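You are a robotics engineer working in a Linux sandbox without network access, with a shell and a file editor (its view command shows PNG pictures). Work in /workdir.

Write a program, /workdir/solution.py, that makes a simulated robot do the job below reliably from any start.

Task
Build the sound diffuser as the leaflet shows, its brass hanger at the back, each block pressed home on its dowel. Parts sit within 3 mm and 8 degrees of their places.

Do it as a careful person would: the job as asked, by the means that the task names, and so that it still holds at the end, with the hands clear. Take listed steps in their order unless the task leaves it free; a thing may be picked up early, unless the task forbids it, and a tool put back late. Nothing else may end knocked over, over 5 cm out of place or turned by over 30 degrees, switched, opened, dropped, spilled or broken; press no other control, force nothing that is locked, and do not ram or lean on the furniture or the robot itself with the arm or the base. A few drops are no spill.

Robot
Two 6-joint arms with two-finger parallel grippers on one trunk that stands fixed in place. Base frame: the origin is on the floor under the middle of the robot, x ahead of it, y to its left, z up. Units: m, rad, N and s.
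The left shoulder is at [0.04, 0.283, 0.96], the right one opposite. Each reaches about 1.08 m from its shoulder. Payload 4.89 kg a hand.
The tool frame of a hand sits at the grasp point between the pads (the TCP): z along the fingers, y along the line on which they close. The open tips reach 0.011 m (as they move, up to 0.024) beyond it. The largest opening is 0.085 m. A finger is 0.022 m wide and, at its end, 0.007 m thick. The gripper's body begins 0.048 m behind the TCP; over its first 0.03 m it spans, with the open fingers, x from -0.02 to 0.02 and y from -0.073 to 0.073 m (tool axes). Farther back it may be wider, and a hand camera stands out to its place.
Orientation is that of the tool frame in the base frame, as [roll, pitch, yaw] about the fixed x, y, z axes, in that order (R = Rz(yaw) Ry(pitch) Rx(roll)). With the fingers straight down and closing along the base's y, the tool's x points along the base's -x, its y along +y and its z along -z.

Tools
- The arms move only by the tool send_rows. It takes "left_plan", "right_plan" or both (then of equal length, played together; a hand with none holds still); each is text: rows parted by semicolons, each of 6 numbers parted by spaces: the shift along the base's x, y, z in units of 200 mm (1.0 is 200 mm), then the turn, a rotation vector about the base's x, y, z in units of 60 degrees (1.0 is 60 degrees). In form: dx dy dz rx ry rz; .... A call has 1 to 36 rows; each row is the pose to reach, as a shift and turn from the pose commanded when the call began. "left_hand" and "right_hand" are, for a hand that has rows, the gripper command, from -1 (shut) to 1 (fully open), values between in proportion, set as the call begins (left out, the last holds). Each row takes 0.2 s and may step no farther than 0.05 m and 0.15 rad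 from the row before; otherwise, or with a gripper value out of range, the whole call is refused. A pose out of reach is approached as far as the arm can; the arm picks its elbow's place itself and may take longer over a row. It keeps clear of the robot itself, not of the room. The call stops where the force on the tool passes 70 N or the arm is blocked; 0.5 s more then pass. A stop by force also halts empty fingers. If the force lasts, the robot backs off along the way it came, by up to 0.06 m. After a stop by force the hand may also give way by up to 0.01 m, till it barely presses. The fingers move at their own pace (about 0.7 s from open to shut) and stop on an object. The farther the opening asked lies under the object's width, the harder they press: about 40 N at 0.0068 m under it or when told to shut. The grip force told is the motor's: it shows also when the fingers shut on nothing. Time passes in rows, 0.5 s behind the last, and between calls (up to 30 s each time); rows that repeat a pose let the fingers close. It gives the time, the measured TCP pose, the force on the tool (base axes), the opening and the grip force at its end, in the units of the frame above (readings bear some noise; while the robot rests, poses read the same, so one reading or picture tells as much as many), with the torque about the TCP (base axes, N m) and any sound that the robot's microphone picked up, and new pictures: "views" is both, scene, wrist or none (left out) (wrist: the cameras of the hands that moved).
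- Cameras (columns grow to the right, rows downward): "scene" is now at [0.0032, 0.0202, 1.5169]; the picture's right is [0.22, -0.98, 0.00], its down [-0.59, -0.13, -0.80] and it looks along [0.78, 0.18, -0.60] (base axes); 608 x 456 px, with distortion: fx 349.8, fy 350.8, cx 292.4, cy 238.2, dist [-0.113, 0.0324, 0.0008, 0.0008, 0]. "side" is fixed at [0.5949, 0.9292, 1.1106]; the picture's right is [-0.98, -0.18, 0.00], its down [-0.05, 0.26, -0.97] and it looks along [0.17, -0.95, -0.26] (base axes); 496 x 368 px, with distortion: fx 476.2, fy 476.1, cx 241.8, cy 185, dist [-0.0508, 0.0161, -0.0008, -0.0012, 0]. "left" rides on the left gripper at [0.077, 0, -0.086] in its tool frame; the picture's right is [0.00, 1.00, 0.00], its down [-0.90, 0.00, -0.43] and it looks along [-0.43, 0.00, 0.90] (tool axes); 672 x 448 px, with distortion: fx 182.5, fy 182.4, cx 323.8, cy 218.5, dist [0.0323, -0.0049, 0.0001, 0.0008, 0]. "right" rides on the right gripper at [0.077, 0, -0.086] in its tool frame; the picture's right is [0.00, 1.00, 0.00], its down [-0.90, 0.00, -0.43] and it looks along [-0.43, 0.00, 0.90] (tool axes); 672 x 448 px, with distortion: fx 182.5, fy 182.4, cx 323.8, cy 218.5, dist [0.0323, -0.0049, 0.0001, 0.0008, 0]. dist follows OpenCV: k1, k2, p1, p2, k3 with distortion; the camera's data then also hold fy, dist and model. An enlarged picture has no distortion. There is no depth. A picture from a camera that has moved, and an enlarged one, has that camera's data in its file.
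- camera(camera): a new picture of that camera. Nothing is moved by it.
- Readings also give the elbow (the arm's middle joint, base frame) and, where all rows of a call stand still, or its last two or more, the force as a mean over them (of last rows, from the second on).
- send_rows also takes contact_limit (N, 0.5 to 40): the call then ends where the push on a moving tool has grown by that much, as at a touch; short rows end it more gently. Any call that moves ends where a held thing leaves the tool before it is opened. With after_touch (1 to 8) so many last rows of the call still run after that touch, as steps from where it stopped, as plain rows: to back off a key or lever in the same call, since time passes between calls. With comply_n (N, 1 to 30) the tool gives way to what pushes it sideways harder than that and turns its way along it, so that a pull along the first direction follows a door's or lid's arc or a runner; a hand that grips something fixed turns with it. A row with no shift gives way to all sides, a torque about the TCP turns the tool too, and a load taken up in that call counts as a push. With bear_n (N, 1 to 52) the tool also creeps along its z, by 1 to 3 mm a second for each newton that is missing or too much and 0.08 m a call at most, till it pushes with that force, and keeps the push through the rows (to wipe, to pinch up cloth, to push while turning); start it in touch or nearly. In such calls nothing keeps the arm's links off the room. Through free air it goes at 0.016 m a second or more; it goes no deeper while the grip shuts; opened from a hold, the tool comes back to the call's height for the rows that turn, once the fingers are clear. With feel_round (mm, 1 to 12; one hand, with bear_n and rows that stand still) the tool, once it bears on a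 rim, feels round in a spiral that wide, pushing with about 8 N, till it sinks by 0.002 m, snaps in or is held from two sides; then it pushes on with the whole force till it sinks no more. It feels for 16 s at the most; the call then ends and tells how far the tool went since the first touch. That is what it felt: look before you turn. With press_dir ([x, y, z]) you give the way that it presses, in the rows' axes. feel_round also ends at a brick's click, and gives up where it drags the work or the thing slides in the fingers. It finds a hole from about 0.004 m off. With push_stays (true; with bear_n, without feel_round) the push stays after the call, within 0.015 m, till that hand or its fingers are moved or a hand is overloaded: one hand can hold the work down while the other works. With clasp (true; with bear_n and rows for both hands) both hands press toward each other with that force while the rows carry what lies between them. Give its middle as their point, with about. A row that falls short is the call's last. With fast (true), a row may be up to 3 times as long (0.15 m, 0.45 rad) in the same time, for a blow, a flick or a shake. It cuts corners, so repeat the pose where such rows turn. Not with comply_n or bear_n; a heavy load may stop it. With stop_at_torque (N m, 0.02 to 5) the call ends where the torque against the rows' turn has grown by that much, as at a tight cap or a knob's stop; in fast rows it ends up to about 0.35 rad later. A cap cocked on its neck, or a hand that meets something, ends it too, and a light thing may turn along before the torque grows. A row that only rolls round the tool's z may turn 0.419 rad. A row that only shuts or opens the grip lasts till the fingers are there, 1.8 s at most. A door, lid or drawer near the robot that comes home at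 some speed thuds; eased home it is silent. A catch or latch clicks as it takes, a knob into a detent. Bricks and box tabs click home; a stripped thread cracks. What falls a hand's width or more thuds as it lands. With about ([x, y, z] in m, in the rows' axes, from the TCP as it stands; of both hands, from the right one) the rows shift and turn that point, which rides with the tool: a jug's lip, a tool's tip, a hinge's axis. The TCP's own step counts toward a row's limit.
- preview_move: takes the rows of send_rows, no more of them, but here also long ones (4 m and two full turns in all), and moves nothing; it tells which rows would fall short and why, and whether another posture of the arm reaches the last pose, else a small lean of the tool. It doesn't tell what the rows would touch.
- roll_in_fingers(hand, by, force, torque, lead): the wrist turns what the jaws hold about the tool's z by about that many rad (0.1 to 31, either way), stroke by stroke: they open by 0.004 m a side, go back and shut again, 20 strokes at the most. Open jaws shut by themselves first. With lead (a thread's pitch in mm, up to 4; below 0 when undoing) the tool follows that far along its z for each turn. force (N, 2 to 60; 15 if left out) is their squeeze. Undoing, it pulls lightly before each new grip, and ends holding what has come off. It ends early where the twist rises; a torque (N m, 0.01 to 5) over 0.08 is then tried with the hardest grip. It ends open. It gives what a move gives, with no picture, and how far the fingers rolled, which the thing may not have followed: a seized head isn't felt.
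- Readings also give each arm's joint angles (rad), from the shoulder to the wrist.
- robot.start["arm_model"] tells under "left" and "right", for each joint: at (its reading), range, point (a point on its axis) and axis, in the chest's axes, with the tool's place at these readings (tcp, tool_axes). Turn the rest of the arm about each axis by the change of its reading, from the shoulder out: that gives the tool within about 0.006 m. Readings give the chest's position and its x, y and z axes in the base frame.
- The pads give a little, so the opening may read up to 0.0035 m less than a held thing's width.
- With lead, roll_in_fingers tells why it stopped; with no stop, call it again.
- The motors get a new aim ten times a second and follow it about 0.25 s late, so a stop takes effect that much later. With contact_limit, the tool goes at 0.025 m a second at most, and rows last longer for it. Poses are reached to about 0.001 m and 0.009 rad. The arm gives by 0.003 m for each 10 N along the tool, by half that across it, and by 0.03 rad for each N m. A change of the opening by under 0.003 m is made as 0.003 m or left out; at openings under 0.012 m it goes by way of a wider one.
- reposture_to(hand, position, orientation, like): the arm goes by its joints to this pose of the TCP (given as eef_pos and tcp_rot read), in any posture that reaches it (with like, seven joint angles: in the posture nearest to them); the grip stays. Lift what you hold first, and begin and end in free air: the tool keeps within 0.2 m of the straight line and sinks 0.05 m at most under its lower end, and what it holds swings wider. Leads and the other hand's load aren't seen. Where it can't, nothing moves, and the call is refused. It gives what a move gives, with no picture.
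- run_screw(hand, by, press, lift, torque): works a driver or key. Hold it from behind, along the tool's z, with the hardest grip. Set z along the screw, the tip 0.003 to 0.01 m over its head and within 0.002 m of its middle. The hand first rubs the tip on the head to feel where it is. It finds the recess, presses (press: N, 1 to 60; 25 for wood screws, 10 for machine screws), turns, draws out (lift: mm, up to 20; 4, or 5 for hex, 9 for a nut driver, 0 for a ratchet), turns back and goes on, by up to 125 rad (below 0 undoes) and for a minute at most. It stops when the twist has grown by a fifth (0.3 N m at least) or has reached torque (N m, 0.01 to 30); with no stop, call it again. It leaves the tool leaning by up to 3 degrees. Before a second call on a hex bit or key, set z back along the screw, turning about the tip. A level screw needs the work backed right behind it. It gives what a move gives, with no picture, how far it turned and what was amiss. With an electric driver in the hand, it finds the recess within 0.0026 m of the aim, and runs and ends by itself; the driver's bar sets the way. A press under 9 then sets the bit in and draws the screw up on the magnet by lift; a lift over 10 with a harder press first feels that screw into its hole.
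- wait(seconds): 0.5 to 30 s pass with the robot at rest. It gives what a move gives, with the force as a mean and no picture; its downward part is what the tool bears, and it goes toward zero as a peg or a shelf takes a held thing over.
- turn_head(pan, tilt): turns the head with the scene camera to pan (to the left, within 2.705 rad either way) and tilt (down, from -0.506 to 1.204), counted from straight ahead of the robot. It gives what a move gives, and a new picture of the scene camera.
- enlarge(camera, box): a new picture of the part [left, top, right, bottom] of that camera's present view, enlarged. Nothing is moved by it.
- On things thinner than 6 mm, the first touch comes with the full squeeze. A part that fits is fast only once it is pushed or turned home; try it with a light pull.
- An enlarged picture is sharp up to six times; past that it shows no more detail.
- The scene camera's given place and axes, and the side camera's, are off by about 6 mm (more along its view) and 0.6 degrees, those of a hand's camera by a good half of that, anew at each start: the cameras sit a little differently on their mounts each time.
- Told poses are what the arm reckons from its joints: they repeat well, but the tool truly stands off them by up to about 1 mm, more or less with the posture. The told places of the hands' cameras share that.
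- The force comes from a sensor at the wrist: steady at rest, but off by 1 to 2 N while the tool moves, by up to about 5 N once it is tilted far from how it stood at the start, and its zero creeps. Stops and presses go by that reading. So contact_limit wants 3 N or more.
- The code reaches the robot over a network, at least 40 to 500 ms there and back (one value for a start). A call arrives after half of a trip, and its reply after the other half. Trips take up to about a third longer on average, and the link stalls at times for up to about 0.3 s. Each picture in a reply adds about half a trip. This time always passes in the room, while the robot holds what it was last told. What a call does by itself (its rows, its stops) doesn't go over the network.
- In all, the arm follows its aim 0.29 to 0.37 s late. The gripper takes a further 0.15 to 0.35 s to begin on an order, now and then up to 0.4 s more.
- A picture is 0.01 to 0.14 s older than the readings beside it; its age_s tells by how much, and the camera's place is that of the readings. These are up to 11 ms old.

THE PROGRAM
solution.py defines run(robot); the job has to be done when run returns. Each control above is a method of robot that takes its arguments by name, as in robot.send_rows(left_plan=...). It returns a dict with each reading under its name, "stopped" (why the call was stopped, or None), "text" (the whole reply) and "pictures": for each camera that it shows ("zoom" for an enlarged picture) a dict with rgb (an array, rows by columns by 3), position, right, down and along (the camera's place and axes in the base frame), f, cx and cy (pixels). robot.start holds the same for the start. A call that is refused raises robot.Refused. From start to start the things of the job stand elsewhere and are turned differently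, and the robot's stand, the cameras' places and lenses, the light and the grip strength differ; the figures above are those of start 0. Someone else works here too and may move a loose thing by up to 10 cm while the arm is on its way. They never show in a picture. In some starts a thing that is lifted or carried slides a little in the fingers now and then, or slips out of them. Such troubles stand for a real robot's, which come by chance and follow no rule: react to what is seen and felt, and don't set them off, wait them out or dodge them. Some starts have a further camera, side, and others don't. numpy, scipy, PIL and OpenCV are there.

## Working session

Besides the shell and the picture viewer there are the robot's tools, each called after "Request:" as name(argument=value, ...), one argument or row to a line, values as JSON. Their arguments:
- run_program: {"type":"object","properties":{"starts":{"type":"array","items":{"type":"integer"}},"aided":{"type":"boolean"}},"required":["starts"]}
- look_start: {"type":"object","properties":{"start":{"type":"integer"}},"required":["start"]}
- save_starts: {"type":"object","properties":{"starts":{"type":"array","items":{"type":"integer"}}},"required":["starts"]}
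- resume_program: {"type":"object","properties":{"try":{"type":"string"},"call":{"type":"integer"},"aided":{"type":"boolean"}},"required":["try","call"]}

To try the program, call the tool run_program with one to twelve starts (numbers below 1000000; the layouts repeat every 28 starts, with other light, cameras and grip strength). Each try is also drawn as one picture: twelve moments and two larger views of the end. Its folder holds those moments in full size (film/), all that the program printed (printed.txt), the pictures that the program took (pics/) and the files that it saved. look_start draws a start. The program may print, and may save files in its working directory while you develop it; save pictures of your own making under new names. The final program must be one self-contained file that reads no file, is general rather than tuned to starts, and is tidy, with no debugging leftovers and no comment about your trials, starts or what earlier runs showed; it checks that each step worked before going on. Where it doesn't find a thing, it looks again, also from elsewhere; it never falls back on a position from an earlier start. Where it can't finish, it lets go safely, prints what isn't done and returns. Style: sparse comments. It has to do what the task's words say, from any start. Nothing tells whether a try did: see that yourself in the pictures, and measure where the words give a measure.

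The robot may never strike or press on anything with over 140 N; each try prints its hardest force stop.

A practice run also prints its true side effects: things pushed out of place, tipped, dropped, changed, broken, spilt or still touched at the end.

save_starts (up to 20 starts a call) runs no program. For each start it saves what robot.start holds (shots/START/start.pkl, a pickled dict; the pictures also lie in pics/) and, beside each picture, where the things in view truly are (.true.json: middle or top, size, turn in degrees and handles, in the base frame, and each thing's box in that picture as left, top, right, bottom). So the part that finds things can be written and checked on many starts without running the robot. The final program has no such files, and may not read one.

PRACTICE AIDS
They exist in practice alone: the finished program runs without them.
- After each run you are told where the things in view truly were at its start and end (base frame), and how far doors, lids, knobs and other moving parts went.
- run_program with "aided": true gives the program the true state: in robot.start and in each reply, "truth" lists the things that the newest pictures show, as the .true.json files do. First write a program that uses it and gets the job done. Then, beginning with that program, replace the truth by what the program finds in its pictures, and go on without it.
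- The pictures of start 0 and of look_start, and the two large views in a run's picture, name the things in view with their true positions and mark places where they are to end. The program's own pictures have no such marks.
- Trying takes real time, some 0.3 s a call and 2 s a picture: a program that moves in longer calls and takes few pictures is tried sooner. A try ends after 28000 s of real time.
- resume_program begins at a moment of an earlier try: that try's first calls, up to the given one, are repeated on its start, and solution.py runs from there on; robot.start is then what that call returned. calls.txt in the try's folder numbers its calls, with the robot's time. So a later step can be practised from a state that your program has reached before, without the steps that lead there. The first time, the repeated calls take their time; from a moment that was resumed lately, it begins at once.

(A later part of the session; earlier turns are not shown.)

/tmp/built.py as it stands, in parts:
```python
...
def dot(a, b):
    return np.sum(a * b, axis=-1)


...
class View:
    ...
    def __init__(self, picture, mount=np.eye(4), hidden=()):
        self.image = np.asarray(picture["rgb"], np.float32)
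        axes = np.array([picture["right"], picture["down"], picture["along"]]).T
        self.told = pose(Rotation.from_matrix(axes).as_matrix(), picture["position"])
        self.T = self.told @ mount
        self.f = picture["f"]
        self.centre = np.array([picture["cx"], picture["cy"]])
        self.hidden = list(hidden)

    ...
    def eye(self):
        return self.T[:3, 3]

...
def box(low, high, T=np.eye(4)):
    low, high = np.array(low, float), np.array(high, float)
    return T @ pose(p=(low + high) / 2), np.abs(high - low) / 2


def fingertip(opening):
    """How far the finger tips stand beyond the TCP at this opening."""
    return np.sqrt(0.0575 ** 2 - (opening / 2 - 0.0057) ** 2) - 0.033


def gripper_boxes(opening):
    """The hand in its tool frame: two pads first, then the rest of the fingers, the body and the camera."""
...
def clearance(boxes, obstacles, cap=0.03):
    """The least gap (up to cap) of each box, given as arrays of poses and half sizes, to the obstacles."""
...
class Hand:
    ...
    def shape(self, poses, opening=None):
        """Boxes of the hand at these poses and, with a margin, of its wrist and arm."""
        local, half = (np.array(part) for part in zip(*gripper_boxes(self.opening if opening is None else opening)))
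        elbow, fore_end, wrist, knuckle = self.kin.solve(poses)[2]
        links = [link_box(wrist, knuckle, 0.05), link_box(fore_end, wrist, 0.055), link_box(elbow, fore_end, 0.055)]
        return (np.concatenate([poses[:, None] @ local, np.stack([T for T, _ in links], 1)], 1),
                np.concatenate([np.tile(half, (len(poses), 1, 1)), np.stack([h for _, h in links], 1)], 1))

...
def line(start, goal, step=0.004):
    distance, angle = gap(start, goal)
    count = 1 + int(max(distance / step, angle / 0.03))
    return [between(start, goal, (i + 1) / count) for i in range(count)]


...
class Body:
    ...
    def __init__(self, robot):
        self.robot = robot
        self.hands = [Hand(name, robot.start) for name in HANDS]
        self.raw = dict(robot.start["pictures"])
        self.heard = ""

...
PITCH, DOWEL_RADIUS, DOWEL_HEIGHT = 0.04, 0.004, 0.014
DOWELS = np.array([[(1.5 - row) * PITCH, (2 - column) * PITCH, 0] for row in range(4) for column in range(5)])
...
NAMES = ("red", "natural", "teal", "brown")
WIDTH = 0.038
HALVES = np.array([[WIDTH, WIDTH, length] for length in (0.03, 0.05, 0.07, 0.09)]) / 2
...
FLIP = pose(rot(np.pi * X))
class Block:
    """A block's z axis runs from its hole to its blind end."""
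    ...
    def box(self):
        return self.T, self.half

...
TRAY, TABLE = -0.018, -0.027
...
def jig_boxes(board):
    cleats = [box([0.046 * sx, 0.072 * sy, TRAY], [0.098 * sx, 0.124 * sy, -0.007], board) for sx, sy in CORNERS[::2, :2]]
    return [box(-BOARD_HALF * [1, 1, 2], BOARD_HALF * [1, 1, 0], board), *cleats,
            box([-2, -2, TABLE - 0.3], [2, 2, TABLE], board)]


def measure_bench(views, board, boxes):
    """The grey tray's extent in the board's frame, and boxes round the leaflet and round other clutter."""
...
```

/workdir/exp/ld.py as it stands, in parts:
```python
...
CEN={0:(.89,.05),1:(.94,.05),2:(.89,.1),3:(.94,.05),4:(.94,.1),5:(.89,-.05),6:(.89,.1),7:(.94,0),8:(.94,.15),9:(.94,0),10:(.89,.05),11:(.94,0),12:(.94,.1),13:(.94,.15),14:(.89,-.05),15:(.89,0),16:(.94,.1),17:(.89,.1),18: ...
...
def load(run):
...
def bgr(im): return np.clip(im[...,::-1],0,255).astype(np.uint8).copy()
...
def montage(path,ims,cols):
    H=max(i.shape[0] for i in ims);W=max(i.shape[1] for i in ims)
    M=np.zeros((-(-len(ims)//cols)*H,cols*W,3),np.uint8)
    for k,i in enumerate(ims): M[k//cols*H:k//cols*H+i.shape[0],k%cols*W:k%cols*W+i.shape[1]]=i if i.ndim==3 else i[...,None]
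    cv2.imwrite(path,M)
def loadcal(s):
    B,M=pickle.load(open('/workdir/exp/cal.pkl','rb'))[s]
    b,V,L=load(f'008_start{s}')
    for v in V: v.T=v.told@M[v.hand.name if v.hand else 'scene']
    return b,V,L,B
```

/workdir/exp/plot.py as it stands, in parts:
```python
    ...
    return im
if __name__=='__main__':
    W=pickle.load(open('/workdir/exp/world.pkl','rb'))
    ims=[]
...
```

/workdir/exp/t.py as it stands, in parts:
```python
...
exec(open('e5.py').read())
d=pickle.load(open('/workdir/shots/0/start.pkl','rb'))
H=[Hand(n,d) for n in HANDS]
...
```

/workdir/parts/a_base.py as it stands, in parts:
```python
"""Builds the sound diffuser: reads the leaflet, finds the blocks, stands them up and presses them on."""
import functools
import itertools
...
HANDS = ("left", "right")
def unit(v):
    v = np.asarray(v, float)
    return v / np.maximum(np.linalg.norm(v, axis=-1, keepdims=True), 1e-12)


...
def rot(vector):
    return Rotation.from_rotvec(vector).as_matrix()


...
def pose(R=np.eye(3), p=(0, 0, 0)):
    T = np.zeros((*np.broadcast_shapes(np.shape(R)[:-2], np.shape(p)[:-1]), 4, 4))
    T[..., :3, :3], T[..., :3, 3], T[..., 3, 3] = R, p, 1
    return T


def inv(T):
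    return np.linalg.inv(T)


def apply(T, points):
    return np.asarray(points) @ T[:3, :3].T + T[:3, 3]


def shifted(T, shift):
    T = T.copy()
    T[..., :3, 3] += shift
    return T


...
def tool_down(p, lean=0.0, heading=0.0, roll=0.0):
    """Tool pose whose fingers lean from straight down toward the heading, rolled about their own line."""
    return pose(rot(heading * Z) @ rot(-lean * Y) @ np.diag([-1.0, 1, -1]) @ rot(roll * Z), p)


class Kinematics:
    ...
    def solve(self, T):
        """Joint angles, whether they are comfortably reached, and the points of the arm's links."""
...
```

```bash
cd /workdir; cat > parts/g_plan.py <<'EOF'


OPEN, APPROACH, ROOM = 0.048, 0.05, 0.015
MARGINS = np.r_[[0.0025] * 8, [0.004] * 4, [0.01] * 3]
QUARTERS = pose(rot(np.outer(range(4), Z) * np.pi / 2))
REGRASP = 15.0
Move = collections.namedtuple("Move", "cost hand block grasp target slot")


def raised(tools, height):
    """Tool poses lifted in the plane of the pads."""
    return shifted(tools, height * unit(Z - tools[..., 2:3, 1] * tools[..., :3, 1]))


def tip_corners(tools, opening):
    return tools[..., None, :3, 3] + [[-0.011, 0, fingertip(opening)], [0.011, 0, fingertip(opening)]] @ np.swapaxes(tools[..., :3, :3], -1, -2)


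@functools.cache
def grasps(kind):
    """Tool poses in a block's frame by grasp and quarter turn, how poorly each grasp holds, and its family."""
    half, tip = HALVES[kind], fingertip(WIDTH)
    pad = np.array([[x, 0, tip - z] for x in np.arange(-0.01, 0.011, 0.002) for z in np.arange(0.001, 0.038, 0.002)])
    palm = gripper_boxes(WIDTH)[8:] + [box([-0.02, -0.02, -0.1], [0.02, 0.02, tip - 0.042])]
    found = []
    for family, (lean, roll, flip) in enumerate(itertools.product(np.radians(np.arange(0, 91, 7.5)), (0, np.pi), (0, 1))):
        for depth, reach in itertools.product((0.013, 0.016, 0.022, half[2] + 0.013), (0.011, 0.015)):
            T = tool_down([0, 0, 0], lean, 0, roll)
            corners = tip_corners(T, WIDTH)
            T = shifted(T, [reach - corners[:, 0].max(), 0, half[2] - depth - corners[:, 2].min()])
            patch = apply(T, pad)
            patch = patch[np.all(np.abs(patch) < half, axis=1)]
            if len(patch) >= 40 and clearance((inv(T)[None], half), palm)[0] > 0.002:
                poor = max(0, 80 - len(patch)) / 10 + abs(patch[:, 0].mean()) / 0.004 + abs(patch[:, 2].mean()) / 0.04
                found.append((QUARTERS @ (FLIP @ T if flip else T), poor, family))
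    return tuple(np.array(part) for part in zip(*found))


def room(hand, tools, opening, obstacles):
    """How much more than its margin the hand's nearest part keeps from the obstacles, for each tool pose."""
    parts = np.array_split(tools, 1 + len(tools) // 400)
    return np.concatenate([(clearance(hand.shape(part, opening), obstacles, 0.016) - MARGINS).min(1) for part in parts])


def rate(hand, tools, obstacles, lift=APPROACH, slack=0.0, opening=OPEN):
    """A cost in seconds (infinite where it can't be done) for coming down to each tool pose, and the joint angles."""
    cost, q = np.full(tools.shape[:-2], np.inf), np.zeros((*tools.shape[:-2], 6))
    able = (tools[..., 2, 2] < -0.1) & (np.abs(tools[..., 2, 1]) < 0.65)
    q[able], able[able] = hand.kin.solve(tools[able])[:2]
    able[able] = hand.kin.solve(raised(tools[able], lift))[1]
    spare = room(hand, tools[able], opening, obstacles)
    tilted = np.abs(tools[able][:, 2, 1]) > 0.1
    for height in (0.015, 0.03):
        spare[tilted] = np.minimum(spare[tilted], room(hand, raised(tools[able][tilted], height), opening, obstacles))
    lean = np.arccos(-tools[able][:, 2, 2])
    cost[able] = np.where(spare > -slack, np.maximum(0, 1.5 - spare / 0.003) + 5 * np.maximum(0, lean - 0.9), np.inf)
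    return cost, q


def turning_time(a, b):
    return 1.4 * np.abs(a - b).max(-1)


def best_pair(first, second):
    """The cheapest grasp and quarter turns that suit two ratings: cost, grasp, turn here, turn there."""
    rows = np.nonzero(np.isfinite(first[0].min(1) + second[0].min(1)))[0]
    if not len(rows):
        return np.inf, 0, 0, 0
    total = first[0][rows, :, None] + second[0][rows, None] + turning_time(first[1][rows, :, None], second[1][rows, None])
    row, here, there = np.unravel_index(total.argmin(), total.shape)
    return total.min(), rows[row], here, there


class Bench:
    """What stands where on the table, and the moves that are possible among it."""

    def __init__(self, hands, board, plan):
        self.hands, self.board, self.plan = hands, board, plan
        self.blocks, self.surroundings, self.tray = [], [], None
        self.measure([])

    def measure(self, views):
        """Finds the tray and what stands round it; the unseen room beside the table is fenced off."""
        self.surroundings = [box([x0, y * side, -1], [x1, 2 * side, top], self.board) for side in (1, -1)
                             for x0, x1, y, top in ((-0.75, -0.43, 0.47, 0.29), (-0.75, 1, 0.72, 0.6))]
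        if views:
            boxes = jig_boxes(self.board)[:-1] + [(block.T, block.half + 0.003) for block in self.blocks]
            low, high, wall, clutter = measure_bench(views, self.board, boxes)
            self.tray = box([*low, TABLE], [*high, TRAY], self.board)
            self.surroundings += [wall, *clutter]

    def loose(self, kind=None):
        return [block for block in self.blocks if block.slot is None and kind in (None, block.kind)]

    def open_slots(self, kind=None):
        filled = {block.slot for block in self.blocks}
        return [slot for slot, wanted in enumerate(self.plan) if slot not in filled and kind in (None, wanted)]

    def seat(self, slot):
        return self.board @ pose(p=DOWELS[slot] + HALVES[self.plan[slot]][2] * Z)

    def hover(self, slot):
        """How high a block's foot has to be to clear what stands round its dowel."""
        near = [2 * block.half[2] for block in self.blocks if block.slot is not None
                and np.linalg.norm(DOWELS[block.slot] - DOWELS[slot]) < 1.5 * PITCH]
        return max([DOWEL_HEIGHT, *near]) + 0.01

    def solids(self, without=None):
        return jig_boxes(self.board) + [block.box for block in self.blocks if block is not without]

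    def obstacles(self, without=None):
        dowels = [box(at - DOWEL_RADIUS, at + [DOWEL_RADIUS, DOWEL_RADIUS, DOWEL_HEIGHT], self.board)
                  for at in DOWELS[self.open_slots()]]
        return self.solids(without) + dowels + self.surroundings + ([self.tray] if self.tray else [])

    def rate_block(self, block, slack=0.0, without=None):
        """For each hand, the cost of going to the block and taking it with each grasp."""
        tools, poor, _ = grasps(block.kind)
        obstacles = [other for other in self.obstacles(block) if without is None or other[0] is not without.T]
        ratings = [rate(hand, block.T @ tools, obstacles, slack=slack) for hand in self.hands]
        return [(cost + poor[:, None] + turning_time(q, hand.kin.solve(hand.aim)[0]), q)
                for hand, (cost, q) in zip(self.hands, ratings)]

    def rate_slot(self, slot, earlier=(), slack=0.0):
        """For each hand, the cost of each grasp at the slot once the earlier slots are filled."""
        kind = self.plan[slot]
        tools = self.seat(slot) @ grasps(kind)[0]
        obstacles = self.obstacles() + [(self.seat(other), HALVES[kind]) for other in earlier]
        ratings = [rate(hand, tools, obstacles, self.hover(slot), slack) for hand in self.hands]
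        return [(cost + 4 * np.abs(tools[..., :3, 1] @ self.board[:3, 0]), q) for cost, q in ratings]

    def next_move(self, kind):
        """The move that fills the rearmost open slot of this kind, or that prepares for it."""
        blocks, slots = self.loose(kind), self.open_slots(kind)
        for slack in (0.0, 0.002, 0.005):
            sources = [self.rate_block(block, slack) for block in blocks]
            seats = [self.rate_slot(slot, slots[:i], slack) for i, slot in enumerate(slots)]
            pairs = np.array([[[best_pair(a, b) for a, b in zip(source, seat)] for seat in seats] for source in sources])
            stuck = np.array([not any(np.isfinite(cost).any() for cost, _ in source) for source in sources])
            detour = 3 * REGRASP * (1 + stuck[:, None]) * (1 + 0.2 * (np.arange(len(slots)) == 0))
            costs = np.minimum(pairs[..., 0].min(-1), detour) * (1 + 0.1 * (np.arange(len(slots)) == 0))
            for slot, chosen in zip(*linear_sum_assignment(costs.T)):
                block, side = blocks[chosen], pairs[chosen, slot, :, 0].argmin()
                cost, row, here, there = pairs[chosen, slot, side]
                tools = grasps(kind)[0][int(row)]
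                if np.isfinite(cost):
                    target = self.seat(slots[slot]) @ tools[int(there)] @ inv(tools[int(here)])
                    return Move(cost, self.hands[side], block, tools[int(here)], target, slots[slot])
                move = self.free(block) if stuck[chosen] else self.restage(block, sources[chosen], seats[slot], slack)
                if move:
                    return move
                break
        return None

    def free(self, block):
        """A move that takes away a neighbour that keeps the fingers from the block."""
        for other in sorted(self.loose(), key=lambda other: np.linalg.norm(other.place - block.place))[1:4]:
            if any(np.isfinite(cost).any() for cost, _ in self.rate_block(block, without=other)):
                move = self.restage(other, self.rate_block(other), self.rate_slot(self.open_slots(other.kind)[0]), avoid=block)
                if move:
                    return move
        return None

    def resting_places(self, block, avoid=None):
        """Roomy poses on the tray for the block, standing or lying."""
        T, half = self.tray
        grid = np.array(list(itertools.product(*(np.arange(-h, h, 0.012) for h in half[:2]), [half[2]])))
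        others = [other for other in self.solids(block) + self.surroundings if other[0][2, 3] > T[2, 3]]
        others += [(avoid.T, avoid.half + 0.04)] if avoid else []
        places = []
        for R in [np.eye(3), rot(np.pi / 4 * Z), *(rot(np.outer(range(12), Z) * np.pi / 6) @ rot(np.pi / 2 * Y))]:
            extent = np.abs(R) @ block.half
            fits = grid[np.all(np.abs(grid[:, :2]) + 0.8 * extent[:2] + 0.005 < half[:2], axis=1)]
            poses = T @ pose(R, fits + extent[2] * Z)
            spare = clearance((poses, block.half), others, 0.04)
            merit = np.where(spare > 0.01, 1 + spare - 0.3 * fits[:, 0], 0) * (np.linalg.norm(poses[:, :3, 3] - block.place, axis=1) > 0.02)
            for _ in range(8):
                if merit.any():
                    places.append(poses[merit.argmax()])
                    merit[np.linalg.norm(fits - fits[merit.argmax()], axis=1) < 0.07] = 0
        return np.array(places).reshape(-1, 4, 4)

    def restage(self, block, source, seat, slack=0.0, avoid=None):
        """The move to a place from which the block is best taken on to its seat."""
        tools, poor, family = grasps(block.kind)
        places, obstacles = self.resting_places(block, avoid), self.obstacles(block)
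        first, second = [], []
        for hand, start, end in zip(self.hands, source, seat):
            for legs, (cost, q) in ((first, start), (second, (end[0] + poor[:, None], end[1]))):
                order = np.argsort(cost.min(1))[:np.isfinite(cost.min(1)).sum()]
                rows = order[np.unique(family[order], return_index=True)[1]]
                there = rate(hand, places[:, None, None] @ tools[rows], obstacles, slack=slack)
                legs.append([(*best_pair((cost[rows], q[rows]), rating), rows) for rating in zip(*there)])
        best = None
        for i, place in enumerate(places):
            onward = min(leg[i][0] for leg in second)
            further = 4 * REGRASP + 100 * (place[0, 3] - self.board[0, 3]) + 30 * abs(place[1, 3]) + 10 * place[0, 2]
            for hand, leg in zip(self.hands, first):
                cost, row, here, there, rows = leg[i]
                cost += min(onward, further)
                if cost < (best.cost if best else np.inf):
                    turns = tools[rows[row]]
                    best = Move(cost, hand, block, turns[here], place @ turns[there] @ inv(turns[here]), None)
        return best
EOF
sed -i 's/^import functools/import collections\nimport functools/' parts/a_base.py
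cat > exp/plan.py <<'EOF'
import sys;sys.path.insert(0,'/workdir/exp')
from ld import *
W=pickle.load(open('/workdir/exp/world.pkl','rb'))
PLAN=np.array(['RNTD'.index(c) for c in 'DNTDRRTNRTTRDNDNDRTN'])
START=pickle.load(open('/workdir/shots/0/start.pkl','rb'))
def bench_of(w,shift=(0,0)):
    hands=[Hand(n,START) for n in HANDS]
    S=pose(p=[*shift,0])
    b=Bench(hands,S@w['B'],PLAN)
    b.tray=box([*w['low'],TABLE],[*w['high'],TRAY],b.board);b.surroundings+=[(S@T,h) for T,h in [w['wall'],*w['clutter']]]
    b.blocks=[Block(k,S@T) for k,T,c in w['blocks']]
    return b
def desc(T):
    return f"lean {np.degrees(np.arccos(-T[2,2])):3.0f} head {np.degrees(np.arctan2(T[1,2],T[0,2])):4.0f} cam {'top' if T[2,0]>0 else 'und'}"
def play(b,verbose=True):
    n=0;tt=0
    for kind in range(4):
        k=0
        while b.open_slots(kind):
            t=time.process_time();m=b.next_move(kind);t=time.process_time()-t;tt+=t
            k+=1
            if m is None or k>16: return f'FAIL kind {kind} left {len(b.open_slots(kind))} {m is None}',n,tt
            if verbose:
                low=tip_corners(m.grasp,WIDTH)[:,2]
                print(f"  {NAMES[m.block.kind]:8}#{b.blocks.index(m.block):2} {m.hand.name:5} slot {m.slot} cost {m.cost:5.1f} | {desc(m.block.T@m.grasp)} -> {desc(m.target@m.grasp)} depth {(m.block.half[2]-low.min())*1e3:.0f} t {t:.2f}", '' if m.slot is not None else (np.round((inv(b.board)@m.target)[:3,3],2),np.round(m.target[:3,2],1)))
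            m.block.T=m.target;m.block.slot=m.slot;m.hand.aim=m.target@m.grasp
            n+=m.slot is None
    return 'ok',n,tt
if __name__=='__main__':
    t=time.process_time();print([len(grasps(k)[0]) for k in range(4)],time.process_time()-t)
    for s in [int(a) for a in sys.argv[1:]] or W:
        print(s,W[s]['B'][:2,3],play(bench_of(W[s]),len(sys.argv)>1))
EOF
python3 exp/plan.py 0 8; python3 exp/plan.py
```

```text
[416, 400, 340, 340] 0.32804485299999997
  red     # 0 right slot 4 cost   4.2 | lean  23 head    7 cam und -> lean  23 head    0 cam und depth 22 t 0.68 
  red     # 1 left  slot 5 cost   3.3 | lean   0 head    8 cam und -> lean   0 head    0 cam und depth 16 t 0.47 
  red     #14 right slot 8 cost   3.0 | lean  15 head   36 cam und -> lean  15 head    0 cam und depth 16 t 0.40 
  red     # 4 left  slot 11 cost   2.6 | lean   1 head   90 cam top -> lean   0 head    0 cam und depth 16 t 0.26 
  red     #13 left  slot 17 cost   3.2 | lean   1 head  -19 cam und -> lean   0 head    0 cam und depth 16 t 0.12 
  natural # 9 right slot 1 cost   7.0 | lean  53 head  -48 cam top -> lean  38 head    0 cam und depth 22 t 0.54 
  natural # 8 left  slot 7 cost   3.9 | lean  15 head    2 cam und -> lean  15 head    0 cam und depth 16 t 0.38 
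  natural # 3 left  slot 13 cost   5.6 | lean  37 head  -60 cam und -> lean  52 head    0 cam top depth 22 t 0.28 
  natural # 6 right slot 15 cost   2.7 | lean  46 head    2 cam und -> lean  45 head    0 cam und depth 22 t 0.15 
  natural #18 right slot 19 cost   7.8 | lean  52 head  -51 cam top -> lean  38 head    0 cam und depth 22 t 0.07 
  teal    # 7 left  slot 2 cost   3.8 | lean  45 head   -0 cam top -> lean  45 head    0 cam top depth 16 t 0.34 
  teal    # 2 left  slot 6 cost   5.4 | lean   8 head   90 cam top -> lean   8 head    0 cam top depth 16 t 0.21 
  teal    #10 left  slot 9 cost   1.6 | lean  22 head   -1 cam top -> lean  23 head    0 cam top depth 22 t 0.15 
  teal    # 5 right slot None cost   6.8 | lean  45 head  -37 cam und -> lean  45 head  -60 cam und depth 64 t 0.46 (array([-0.14, -0.3 ,  0.  ]), array([ 0.5, -0.9,  0. ]))
  teal    # 5 right slot 10 cost   5.4 | lean  45 head  120 cam top -> lean  45 head    0 cam und depth 22 t 0.11 
  teal    #11 left  slot None cost  10.0 | lean   0 head -112 cam und -> lean   0 head   90 cam top depth 44 t 0.43 (array([-0.15,  0.07,  0.  ]), array([-0.,  1.,  0.]))
  teal    #11 left  slot 18 cost   6.3 | lean  45 head  -90 cam und -> lean  45 head    0 cam top depth 16 t 0.07 
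  brown   #12 right slot 0 cost   3.2 | lean  53 head    1 cam und -> lean  52 head    0 cam und depth 22 t 0.34 
  brown   #19 left  slot 3 cost   4.2 | lean  46 head   -2 cam top -> lean  45 head    0 cam top depth 16 t 0.20 
  brown   #16 right slot 12 cost   3.0 | lean  22 head   -1 cam und -> lean  23 head    0 cam und depth 22 t 0.15 
  brown   #15 left  slot 14 cost   4.7 | lean  23 head   88 cam top -> lean  23 head    0 cam top depth 22 t 0.10 
  brown   #17 left  slot None cost   7.0 | lean   1 head   40 cam top -> lean   0 head   90 cam top depth 54 t 0.46 (array([-0.15,  0.07,  0.  ]), array([-0.,  1.,  0.]))
  brown   #17 left  slot 16 cost   4.9 | lean  45 head  -90 cam und -> lean  45 head    0 cam top depth 22 t 0.05 
0 [0.8892 0.0501] ('ok', 3, 6.390601920999999)
  red     # 1 left  slot 4 cost   5.5 | lean  30 head   -0 cam und -> lean  30 head   -0 cam und depth 16 t 0.43 
  red     #13 left  slot 5 cost   4.5 | lean   7 head   48 cam und -> lean   8 head   -0 cam und depth 16 t 0.35 
  red     # 8 left  slot 8 cost   5.2 | lean  15 head   67 cam und -> lean  15 head   -0 cam und depth 16 t 0.29 
  red     # 4 left  slot 11 cost   2.8 | lean   1 head   32 cam und -> lean   0 head    0 cam und depth 16 t 0.19 
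  red     # 3 left  slot 17 cost   3.0 | lean   1 head   32 cam und -> lean   0 head    0 cam und depth 16 t 0.08 
  natural # 6 left  slot 1 cost   1.8 | lean  22 head    2 cam und -> lean  23 head   -0 cam und depth 22 t 0.43 
  natural # 5 left  slot 7 cost   3.1 | lean  15 head   -5 cam und -> lean  15 head   -0 cam und depth 16 t 0.36 
  natural #11 left  slot 13 cost   4.1 | lean  49 head  -92 cam top -> lean  38 head   -0 cam und depth 22 t 0.30 
  natural # 0 left  slot 15 cost   1.3 | lean  23 head   -2 cam und -> lean  23 head   -0 cam und depth 22 t 0.16 
  natural # 2 left  slot None cost   7.9 | lean  15 head   94 cam top -> lean  15 head   90 cam top depth 49 t 0.42 (array([-0.16,  0.08,  0.  ]), array([0., 1., 0.]))
  natural # 2 left  slot 19 cost   4.6 | lean  38 head  -90 cam und -> lean  53 head   -0 cam top depth 22 t 0.08 
  teal    #16 left  slot 2 cost   7.2 | lean  38 head  -90 cam und -> lean  38 head   -0 cam und depth 16 t 0.24 
  teal    #12 left  slot 6 cost   3.9 | lean  15 head   -0 cam und -> lean  15 head   -0 cam und depth 16 t 0.19 
  teal    #14 left  slot 9 cost   1.6 | lean  23 head   -3 cam und -> lean  23 head   -0 cam und depth 22 t 0.14 
  teal    # 7 left  slot None cost   8.4 | lean  22 head  -60 cam und -> lean  23 head  -90 cam und depth 42 t 0.42 (array([-0.15,  0.21,  0.  ]), array([-0., -1.,  0.]))
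  teal    # 7 left  slot 10 cost   5.3 | lean  38 head   90 cam top -> lean  53 head   -0 cam und depth 22 t 0.09 
  teal    #17 left  slot None cost  10.2 | lean  37 head    2 cam und -> lean  38 head   90 cam und depth 65 t 0.38 (array([-0.15,  0.05,  0.  ]), array([0., 1., 0.]))
  teal    #17 left  slot 18 cost   7.1 | lean  45 head  -90 cam top -> lean  45 head   -0 cam und depth 16 t 0.06 
  brown   #15 left  slot 0 cost   2.4 | lean  30 head    3 cam und -> lean  30 head   -0 cam und depth 22 t 0.20 
  brown   #18 left  slot 3 cost   3.8 | lean  30 head    1 cam und -> lean  30 head   -0 cam und depth 16 t 0.17 
  brown   #10 left  slot 12 cost   2.0 | lean   8 head    3 cam und -> lean   8 head   -0 cam und depth 22 t 0.13 
  brown   # 9 left  slot 14 cost   2.4 | lean  22 head   -3 cam und -> lean  23 head   -0 cam und depth 22 t 0.08 
8 [0.9394 0.149 ] ('FAIL kind 3 left 1 True', 3, 5.315060026000001)
[416, 400, 340, 340] 0.31429318100000003
0 [0.8892 0.0501] ('ok', 3, 6.396471210000001)
4 [0.9397 0.0997] ('FAIL kind 3 left 1 True', 5, 5.236891309000001)
5 [ 0.89   -0.0496] ('ok', 1, 4.552105889999998)
8 [0.9394 0.149 ] ('FAIL kind 3 left 1 True', 3, 4.451021355000002)
13 [0.9393 0.1502] ('FAIL kind 3 left 1 True', 3, 4.588126370000012)
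18 [ 0.9385 -0.0493] ('FAIL kind 3 left 1 True', 5, 5.962579953999988)
22 [0.9393 0.0002] ('ok', 5, 5.620821082000006)
25 [0.89   0.1497] ('ok', 2, 5.141208542999983)
```

```bash
cd /workdir; cat > /tmp/t.py <<'EOF'
import sys;sys.path.insert(0,'/workdir/exp')
from plan import *
for s in (4,8,13,18):
    b=bench_of(W[s]);play(b,False)
    bl=b.loose()[0];print(s,b.blocks.index(bl),bl.place,bl.T[:3,2],'slot',b.open_slots())
    src=b.rate_block(bl);seat=b.rate_slot(b.open_slots()[0])
    print([np.isfinite(c).sum() for c,q in src],[np.isfinite(c).sum() for c,q in seat], len(b.resting_places(bl)))
    tools=bl.T@grasps(3)[0]
    for h in b.hands:
        t=tools[(tools[...,2,2]<-.1)&(abs(tools[...,2,1])<.5)]
        ok=h.kin.solve(t)[1];ok2=ok&h.kin.solve(raised(t,.05))[1]
        print(h.name,len(t),ok.sum(),ok2.sum(),sorted({desc(T) for T in t[ok2]})[:40:3])
        if ok2.any():
            g=clearance(h.shape(t[ok2],OPEN),b.obstacles(bl),.016)-MARGINS
            print((g.min(1)>0).sum(),np.bincount(g.argmin(1),minlength=15))
EOF
python3 /tmp/t.py
```

```text
4 16 [ 0.96   -0.1912  0.7725] [0.302  0.9533 0.0034] slot [16]
[np.int64(0), np.int64(0)] [np.int64(228), np.int64(64)] 112
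left 316 0 0 []
right 316 118 106 ['lean   0 head   37 cam top', 'lean   8 head   71 cam und', 'lean  23 head   72 cam top', 'lean  30 head   72 cam und', 'lean  45 head   72 cam top', 'lean  53 head   72 cam und']
0 [  0   0   0   0   0   0   0   0   0   0   0   0   0   0 106]
8 19 [ 0.9944 -0.0584  0.7717] [ 0.8728  0.488  -0.0047] slot [16]
[np.int64(0), np.int64(0)] [np.int64(222), np.int64(50)] 112
left 316 0 0 []
right 316 104 104 ['lean  15 head   27 cam top', 'lean  22 head   28 cam und', 'lean  37 head   28 cam top', 'lean  45 head   29 cam und', 'lean  60 head   29 cam top', 'lean  75 head   29 cam und']
0 [  0   0   0   0   0   0   0   0   0   0   0   0   0   0 104]
13 18 [0.9781 0.0018 0.7735] [ 0.9987 -0.05    0.0041] slot [16]
[np.int64(0), np.int64(0)] [np.int64(222), np.int64(52)] 112
left 316 98 98 ['lean  15 head   -7 cam top', 'lean  23 head   -5 cam und', 'lean  38 head   -4 cam top', 'lean  45 head   -4 cam und', 'lean  60 head   -3 cam top', 'lean  75 head   -3 cam und']
0 [ 0  0  0  0  0  0  0  0 80  0  0  0  0  0 18]
right 316 96 96 ['lean  23 head   -5 cam top', 'lean  30 head   -5 cam und', 'lean  45 head   -4 cam top', 'lean  53 head   -4 cam und', 'lean  68 head   -3 cam top', 'lean  83 head   -3 cam und']
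0 [ 0  0  0  0  0  0  0  0 44  0  0  0  0  0 52]
18 13 [0.9308 0.1057 0.7727] [ 0.8215  0.5702 -0.0057] slot [16]
[np.int64(0), np.int64(0)] [np.int64(140), np.int64(128)] 112
left 316 154 146 ['lean   0 head -172 cam top', 'lean   7 head   36 cam und', 'lean  22 head   35 cam top', 'lean  30 head   35 cam und', 'lean  45 head   35 cam top', 'lean  52 head   35 cam und', 'lean  67 head   35 cam top', 'lean  75 head   35 cam und']
0 [ 0  0  0  0  0  0 55 55  6  0  0  0  0  0 30]
right 316 86 78 ['lean  22 head   35 cam top', 'lean  30 head   35 cam und', 'lean  45 head   35 cam top', 'lean  60 head   35 cam und', 'lean  82 head   35 cam und']
0 [ 0  0  0  0  0  0 24 36  0  0  0  0  0  0 18]
```

```bash
cd /workdir; ls shots/8/pics shots/13/pics shots/25/pics; python3 - <<'EOF'
import cv2,numpy as np,glob
ims=[]
for s in (8,25):
    for c in ('scene','right'):
        f=glob.glob(f'shots/{s}/pics/*{c}.png')[0];ims.append(cv2.resize(cv2.imread(f),(810,560)))
cv2.imwrite('pics/m.png',np.vstack([np.hstack(ims[:2]),np.hstack(ims[2:])]))
EOF
```

```text
shots/13/pics:
000_left.json
000_left.png
000_left.true.json
000_right.json
000_right.png
000_right.true.json
000_scene.json
000_scene.png
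000_scene.true.json
000_side.json
000_side.png
000_side.true.json

shots/25/pics:
000_left.json
000_left.png
000_left.true.json
000_right.json
000_right.png
000_right.true.json
000_scene.json
000_scene.png
000_scene.true.json
000_side.json
000_side.png
000_side.true.json

shots/8/pics:
000_left.json
000_left.png
000_left.true.json
000_right.json
000_right.png
000_right.true.json
000_scene.json
000_scene.png
000_scene.true.json
000_side.json
000_side.png
000_side.true.json
```

View /workdir/pics/m.png

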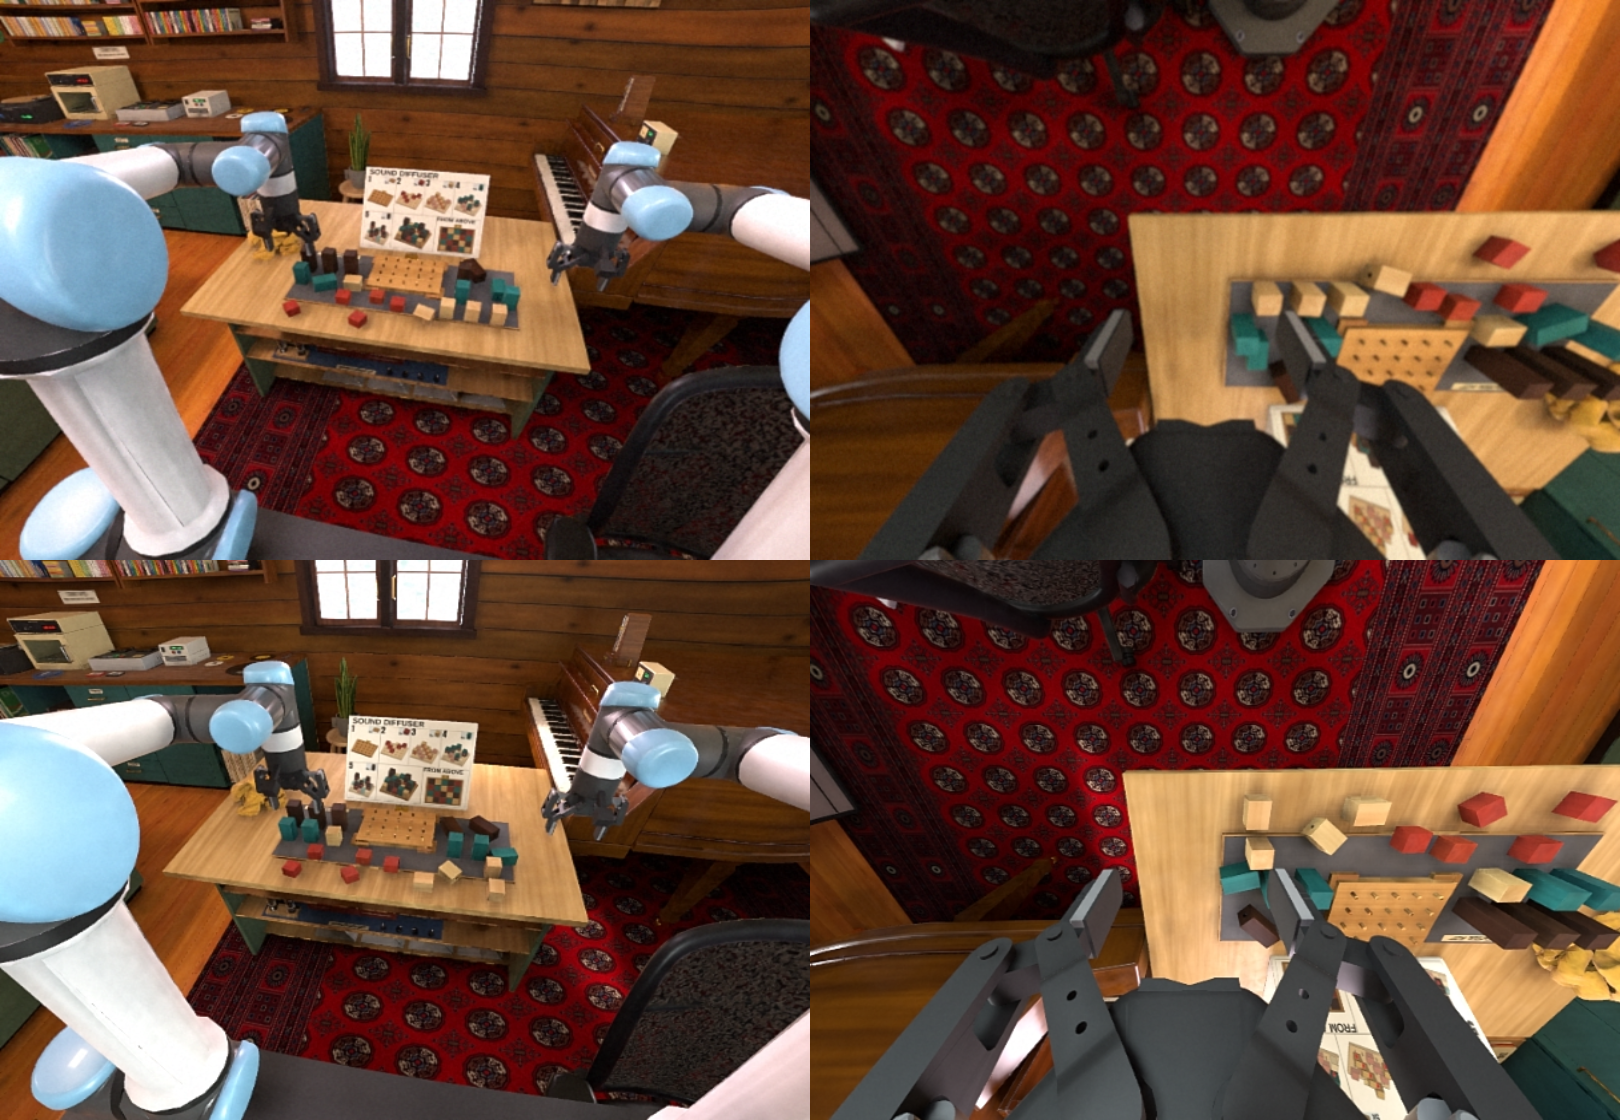

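```bash
cd /workdir; cat > /tmp/t.py <<'EOF'
import sys;sys.path.insert(0,'/workdir/exp')
from ld import *
import json
# space carving: a point can belong to the chair only if it is dark/unsaturated in all views that see it
def proj(p,P):
    q=(P-np.array(p['position']))@np.array([p['right'],p['down'],p['along']]).T
    x=q[...,:2]/np.maximum(q[...,2:],1e-3);r2=dot(x,x)[...,None];d=p['dist']
    uv=np.array([p['cx'],p['cy']])+p['f']*x*(1+d[0]*r2+d[1]*r2**2)
    return uv,(q[...,2]>.02)&(r2[...,0]<4.5)
xs=np.arange(-1.1,-.25,.01);ys=np.arange(-1.0,-.25,.01);zs=np.arange(.8,1.25,.01)
Gd=np.stack(np.meshgrid(xs,ys,zs,indexing='ij'),-1)
free=np.zeros(Gd.shape[:3]);seen=free.copy()
for s in range(28):
    st=pickle.load(open(f'shots/{s}/start.pkl','rb'))
    for c in ('scene','right','left'):
        p=st['pictures'][c];im=cv2.GaussianBlur(p['rgb'].astype(np.float32),(0,0),2)
        bg=(np.log((im[...,0]+8)/(im[...,2]+8))>.75)
        uv,ok=proj(p,Gd+[*CEN[s],0]);h,w=im.shape[:2]
        ok&=(uv[...,0]>0)&(uv[...,0]<w-1)&(uv[...,1]>0)&(uv[...,1]<h-1)
        u=np.clip(uv,0,[w-1,h-1]).astype(int)
        free+=ok&bg[u[...,1],u[...,0]];seen+=ok
occ=(free<=0.08*seen+0.5)
ims=[]
for z in (.85,.9,.95,1.0,1.02,1.04,1.06,1.08,1.1,1.15):
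    k=np.argmin(abs(zs-z));im=np.where(occ[...,k],np.where(seen[...,k]>25,0,120),255).astype(np.uint8)[::-1,::-1]
    im=cv2.cvtColor(cv2.resize(im,None,fx=4,fy=4,interpolation=0),cv2.COLOR_GRAY2BGR)
    for i in range(0,len(xs),10): cv2.line(im,(0,(len(xs)-1-i)*4+2),(999,(len(xs)-1-i)*4+2),(255,150,0));cv2.putText(im,f'{xs[i]:.1f}',(0,(len(xs)-1-i)*4),0,.4,(0,0,255))
    for i in range(0,len(ys),10): cv2.line(im,((len(ys)-1-i)*4+2,0),((len(ys)-1-i)*4+2,999),(255,150,0));cv2.putText(im,f'{ys[i]:.1f}',((len(ys)-1-i)*4-15,10),0,.4,(0,0,255))
    cv2.putText(im,f'z{z}',(130,30),0,.6,(0,128,0),2);ims.append(im)
montage('pics/m.png',ims,5)
EOF
python3 /tmp/t.py
```

```text
(no output)
```

View /workdir/pics/m.png

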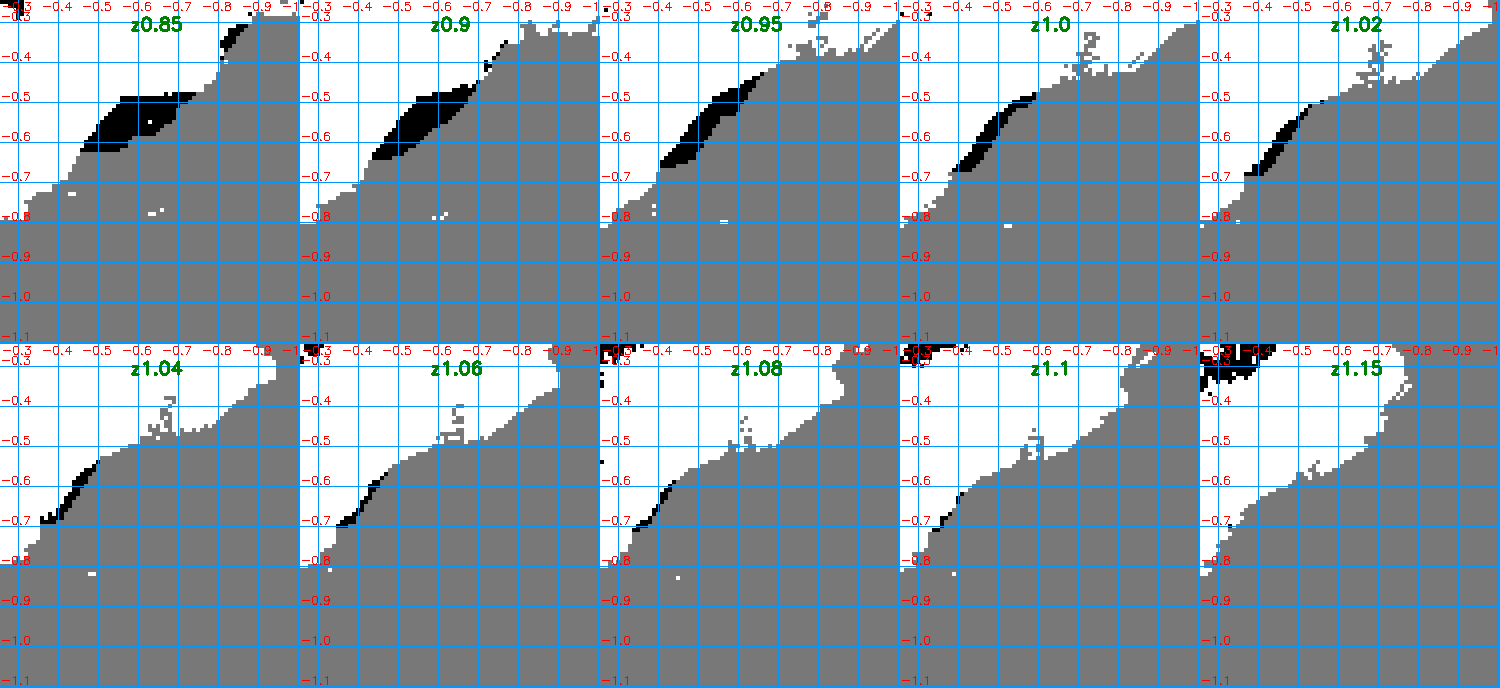

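```bash
cd /workdir; cat > /tmp/t.py <<'EOF'
import sys;sys.path.insert(0,'/workdir/exp')
from ld import *
ims=[]
for s in (0,8,5):
    st=pickle.load(open(f'shots/{s}/start.pkl','rb'))
    for c in ('side','scene'):
        if c not in st['pictures']: continue
        p=st['pictures'][c];print(s,c,np.round(p['position'],3),np.round(p['along'],2))
        im=(255*(p['rgb']/255.)**.6)
        im=im[:250,230:] if c=='side' else im[220:,350:]
        ims.append(cv2.resize(bgr(im),None,fx=2,fy=2,interpolation=cv2.INTER_CUBIC))
montage('pics/m.png',ims,3)
EOF
python3 /tmp/t.py
```

```text
0 side [0.595 0.929 1.111] [ 0.17 -0.95 -0.26]
0 scene [0.003 0.02  1.517] [ 0.78  0.18 -0.6 ]
8 side [ 0.499 -0.65   1.118] [ 0.36  0.89 -0.26]
8 scene [0.001 0.017 1.511] [ 0.74  0.14 -0.66]
5 side [ 0.477 -0.772  1.235] [ 0.29  0.84 -0.45]
5 scene [ 0.002 -0.014  1.512] [ 0.76 -0.12 -0.64]
```

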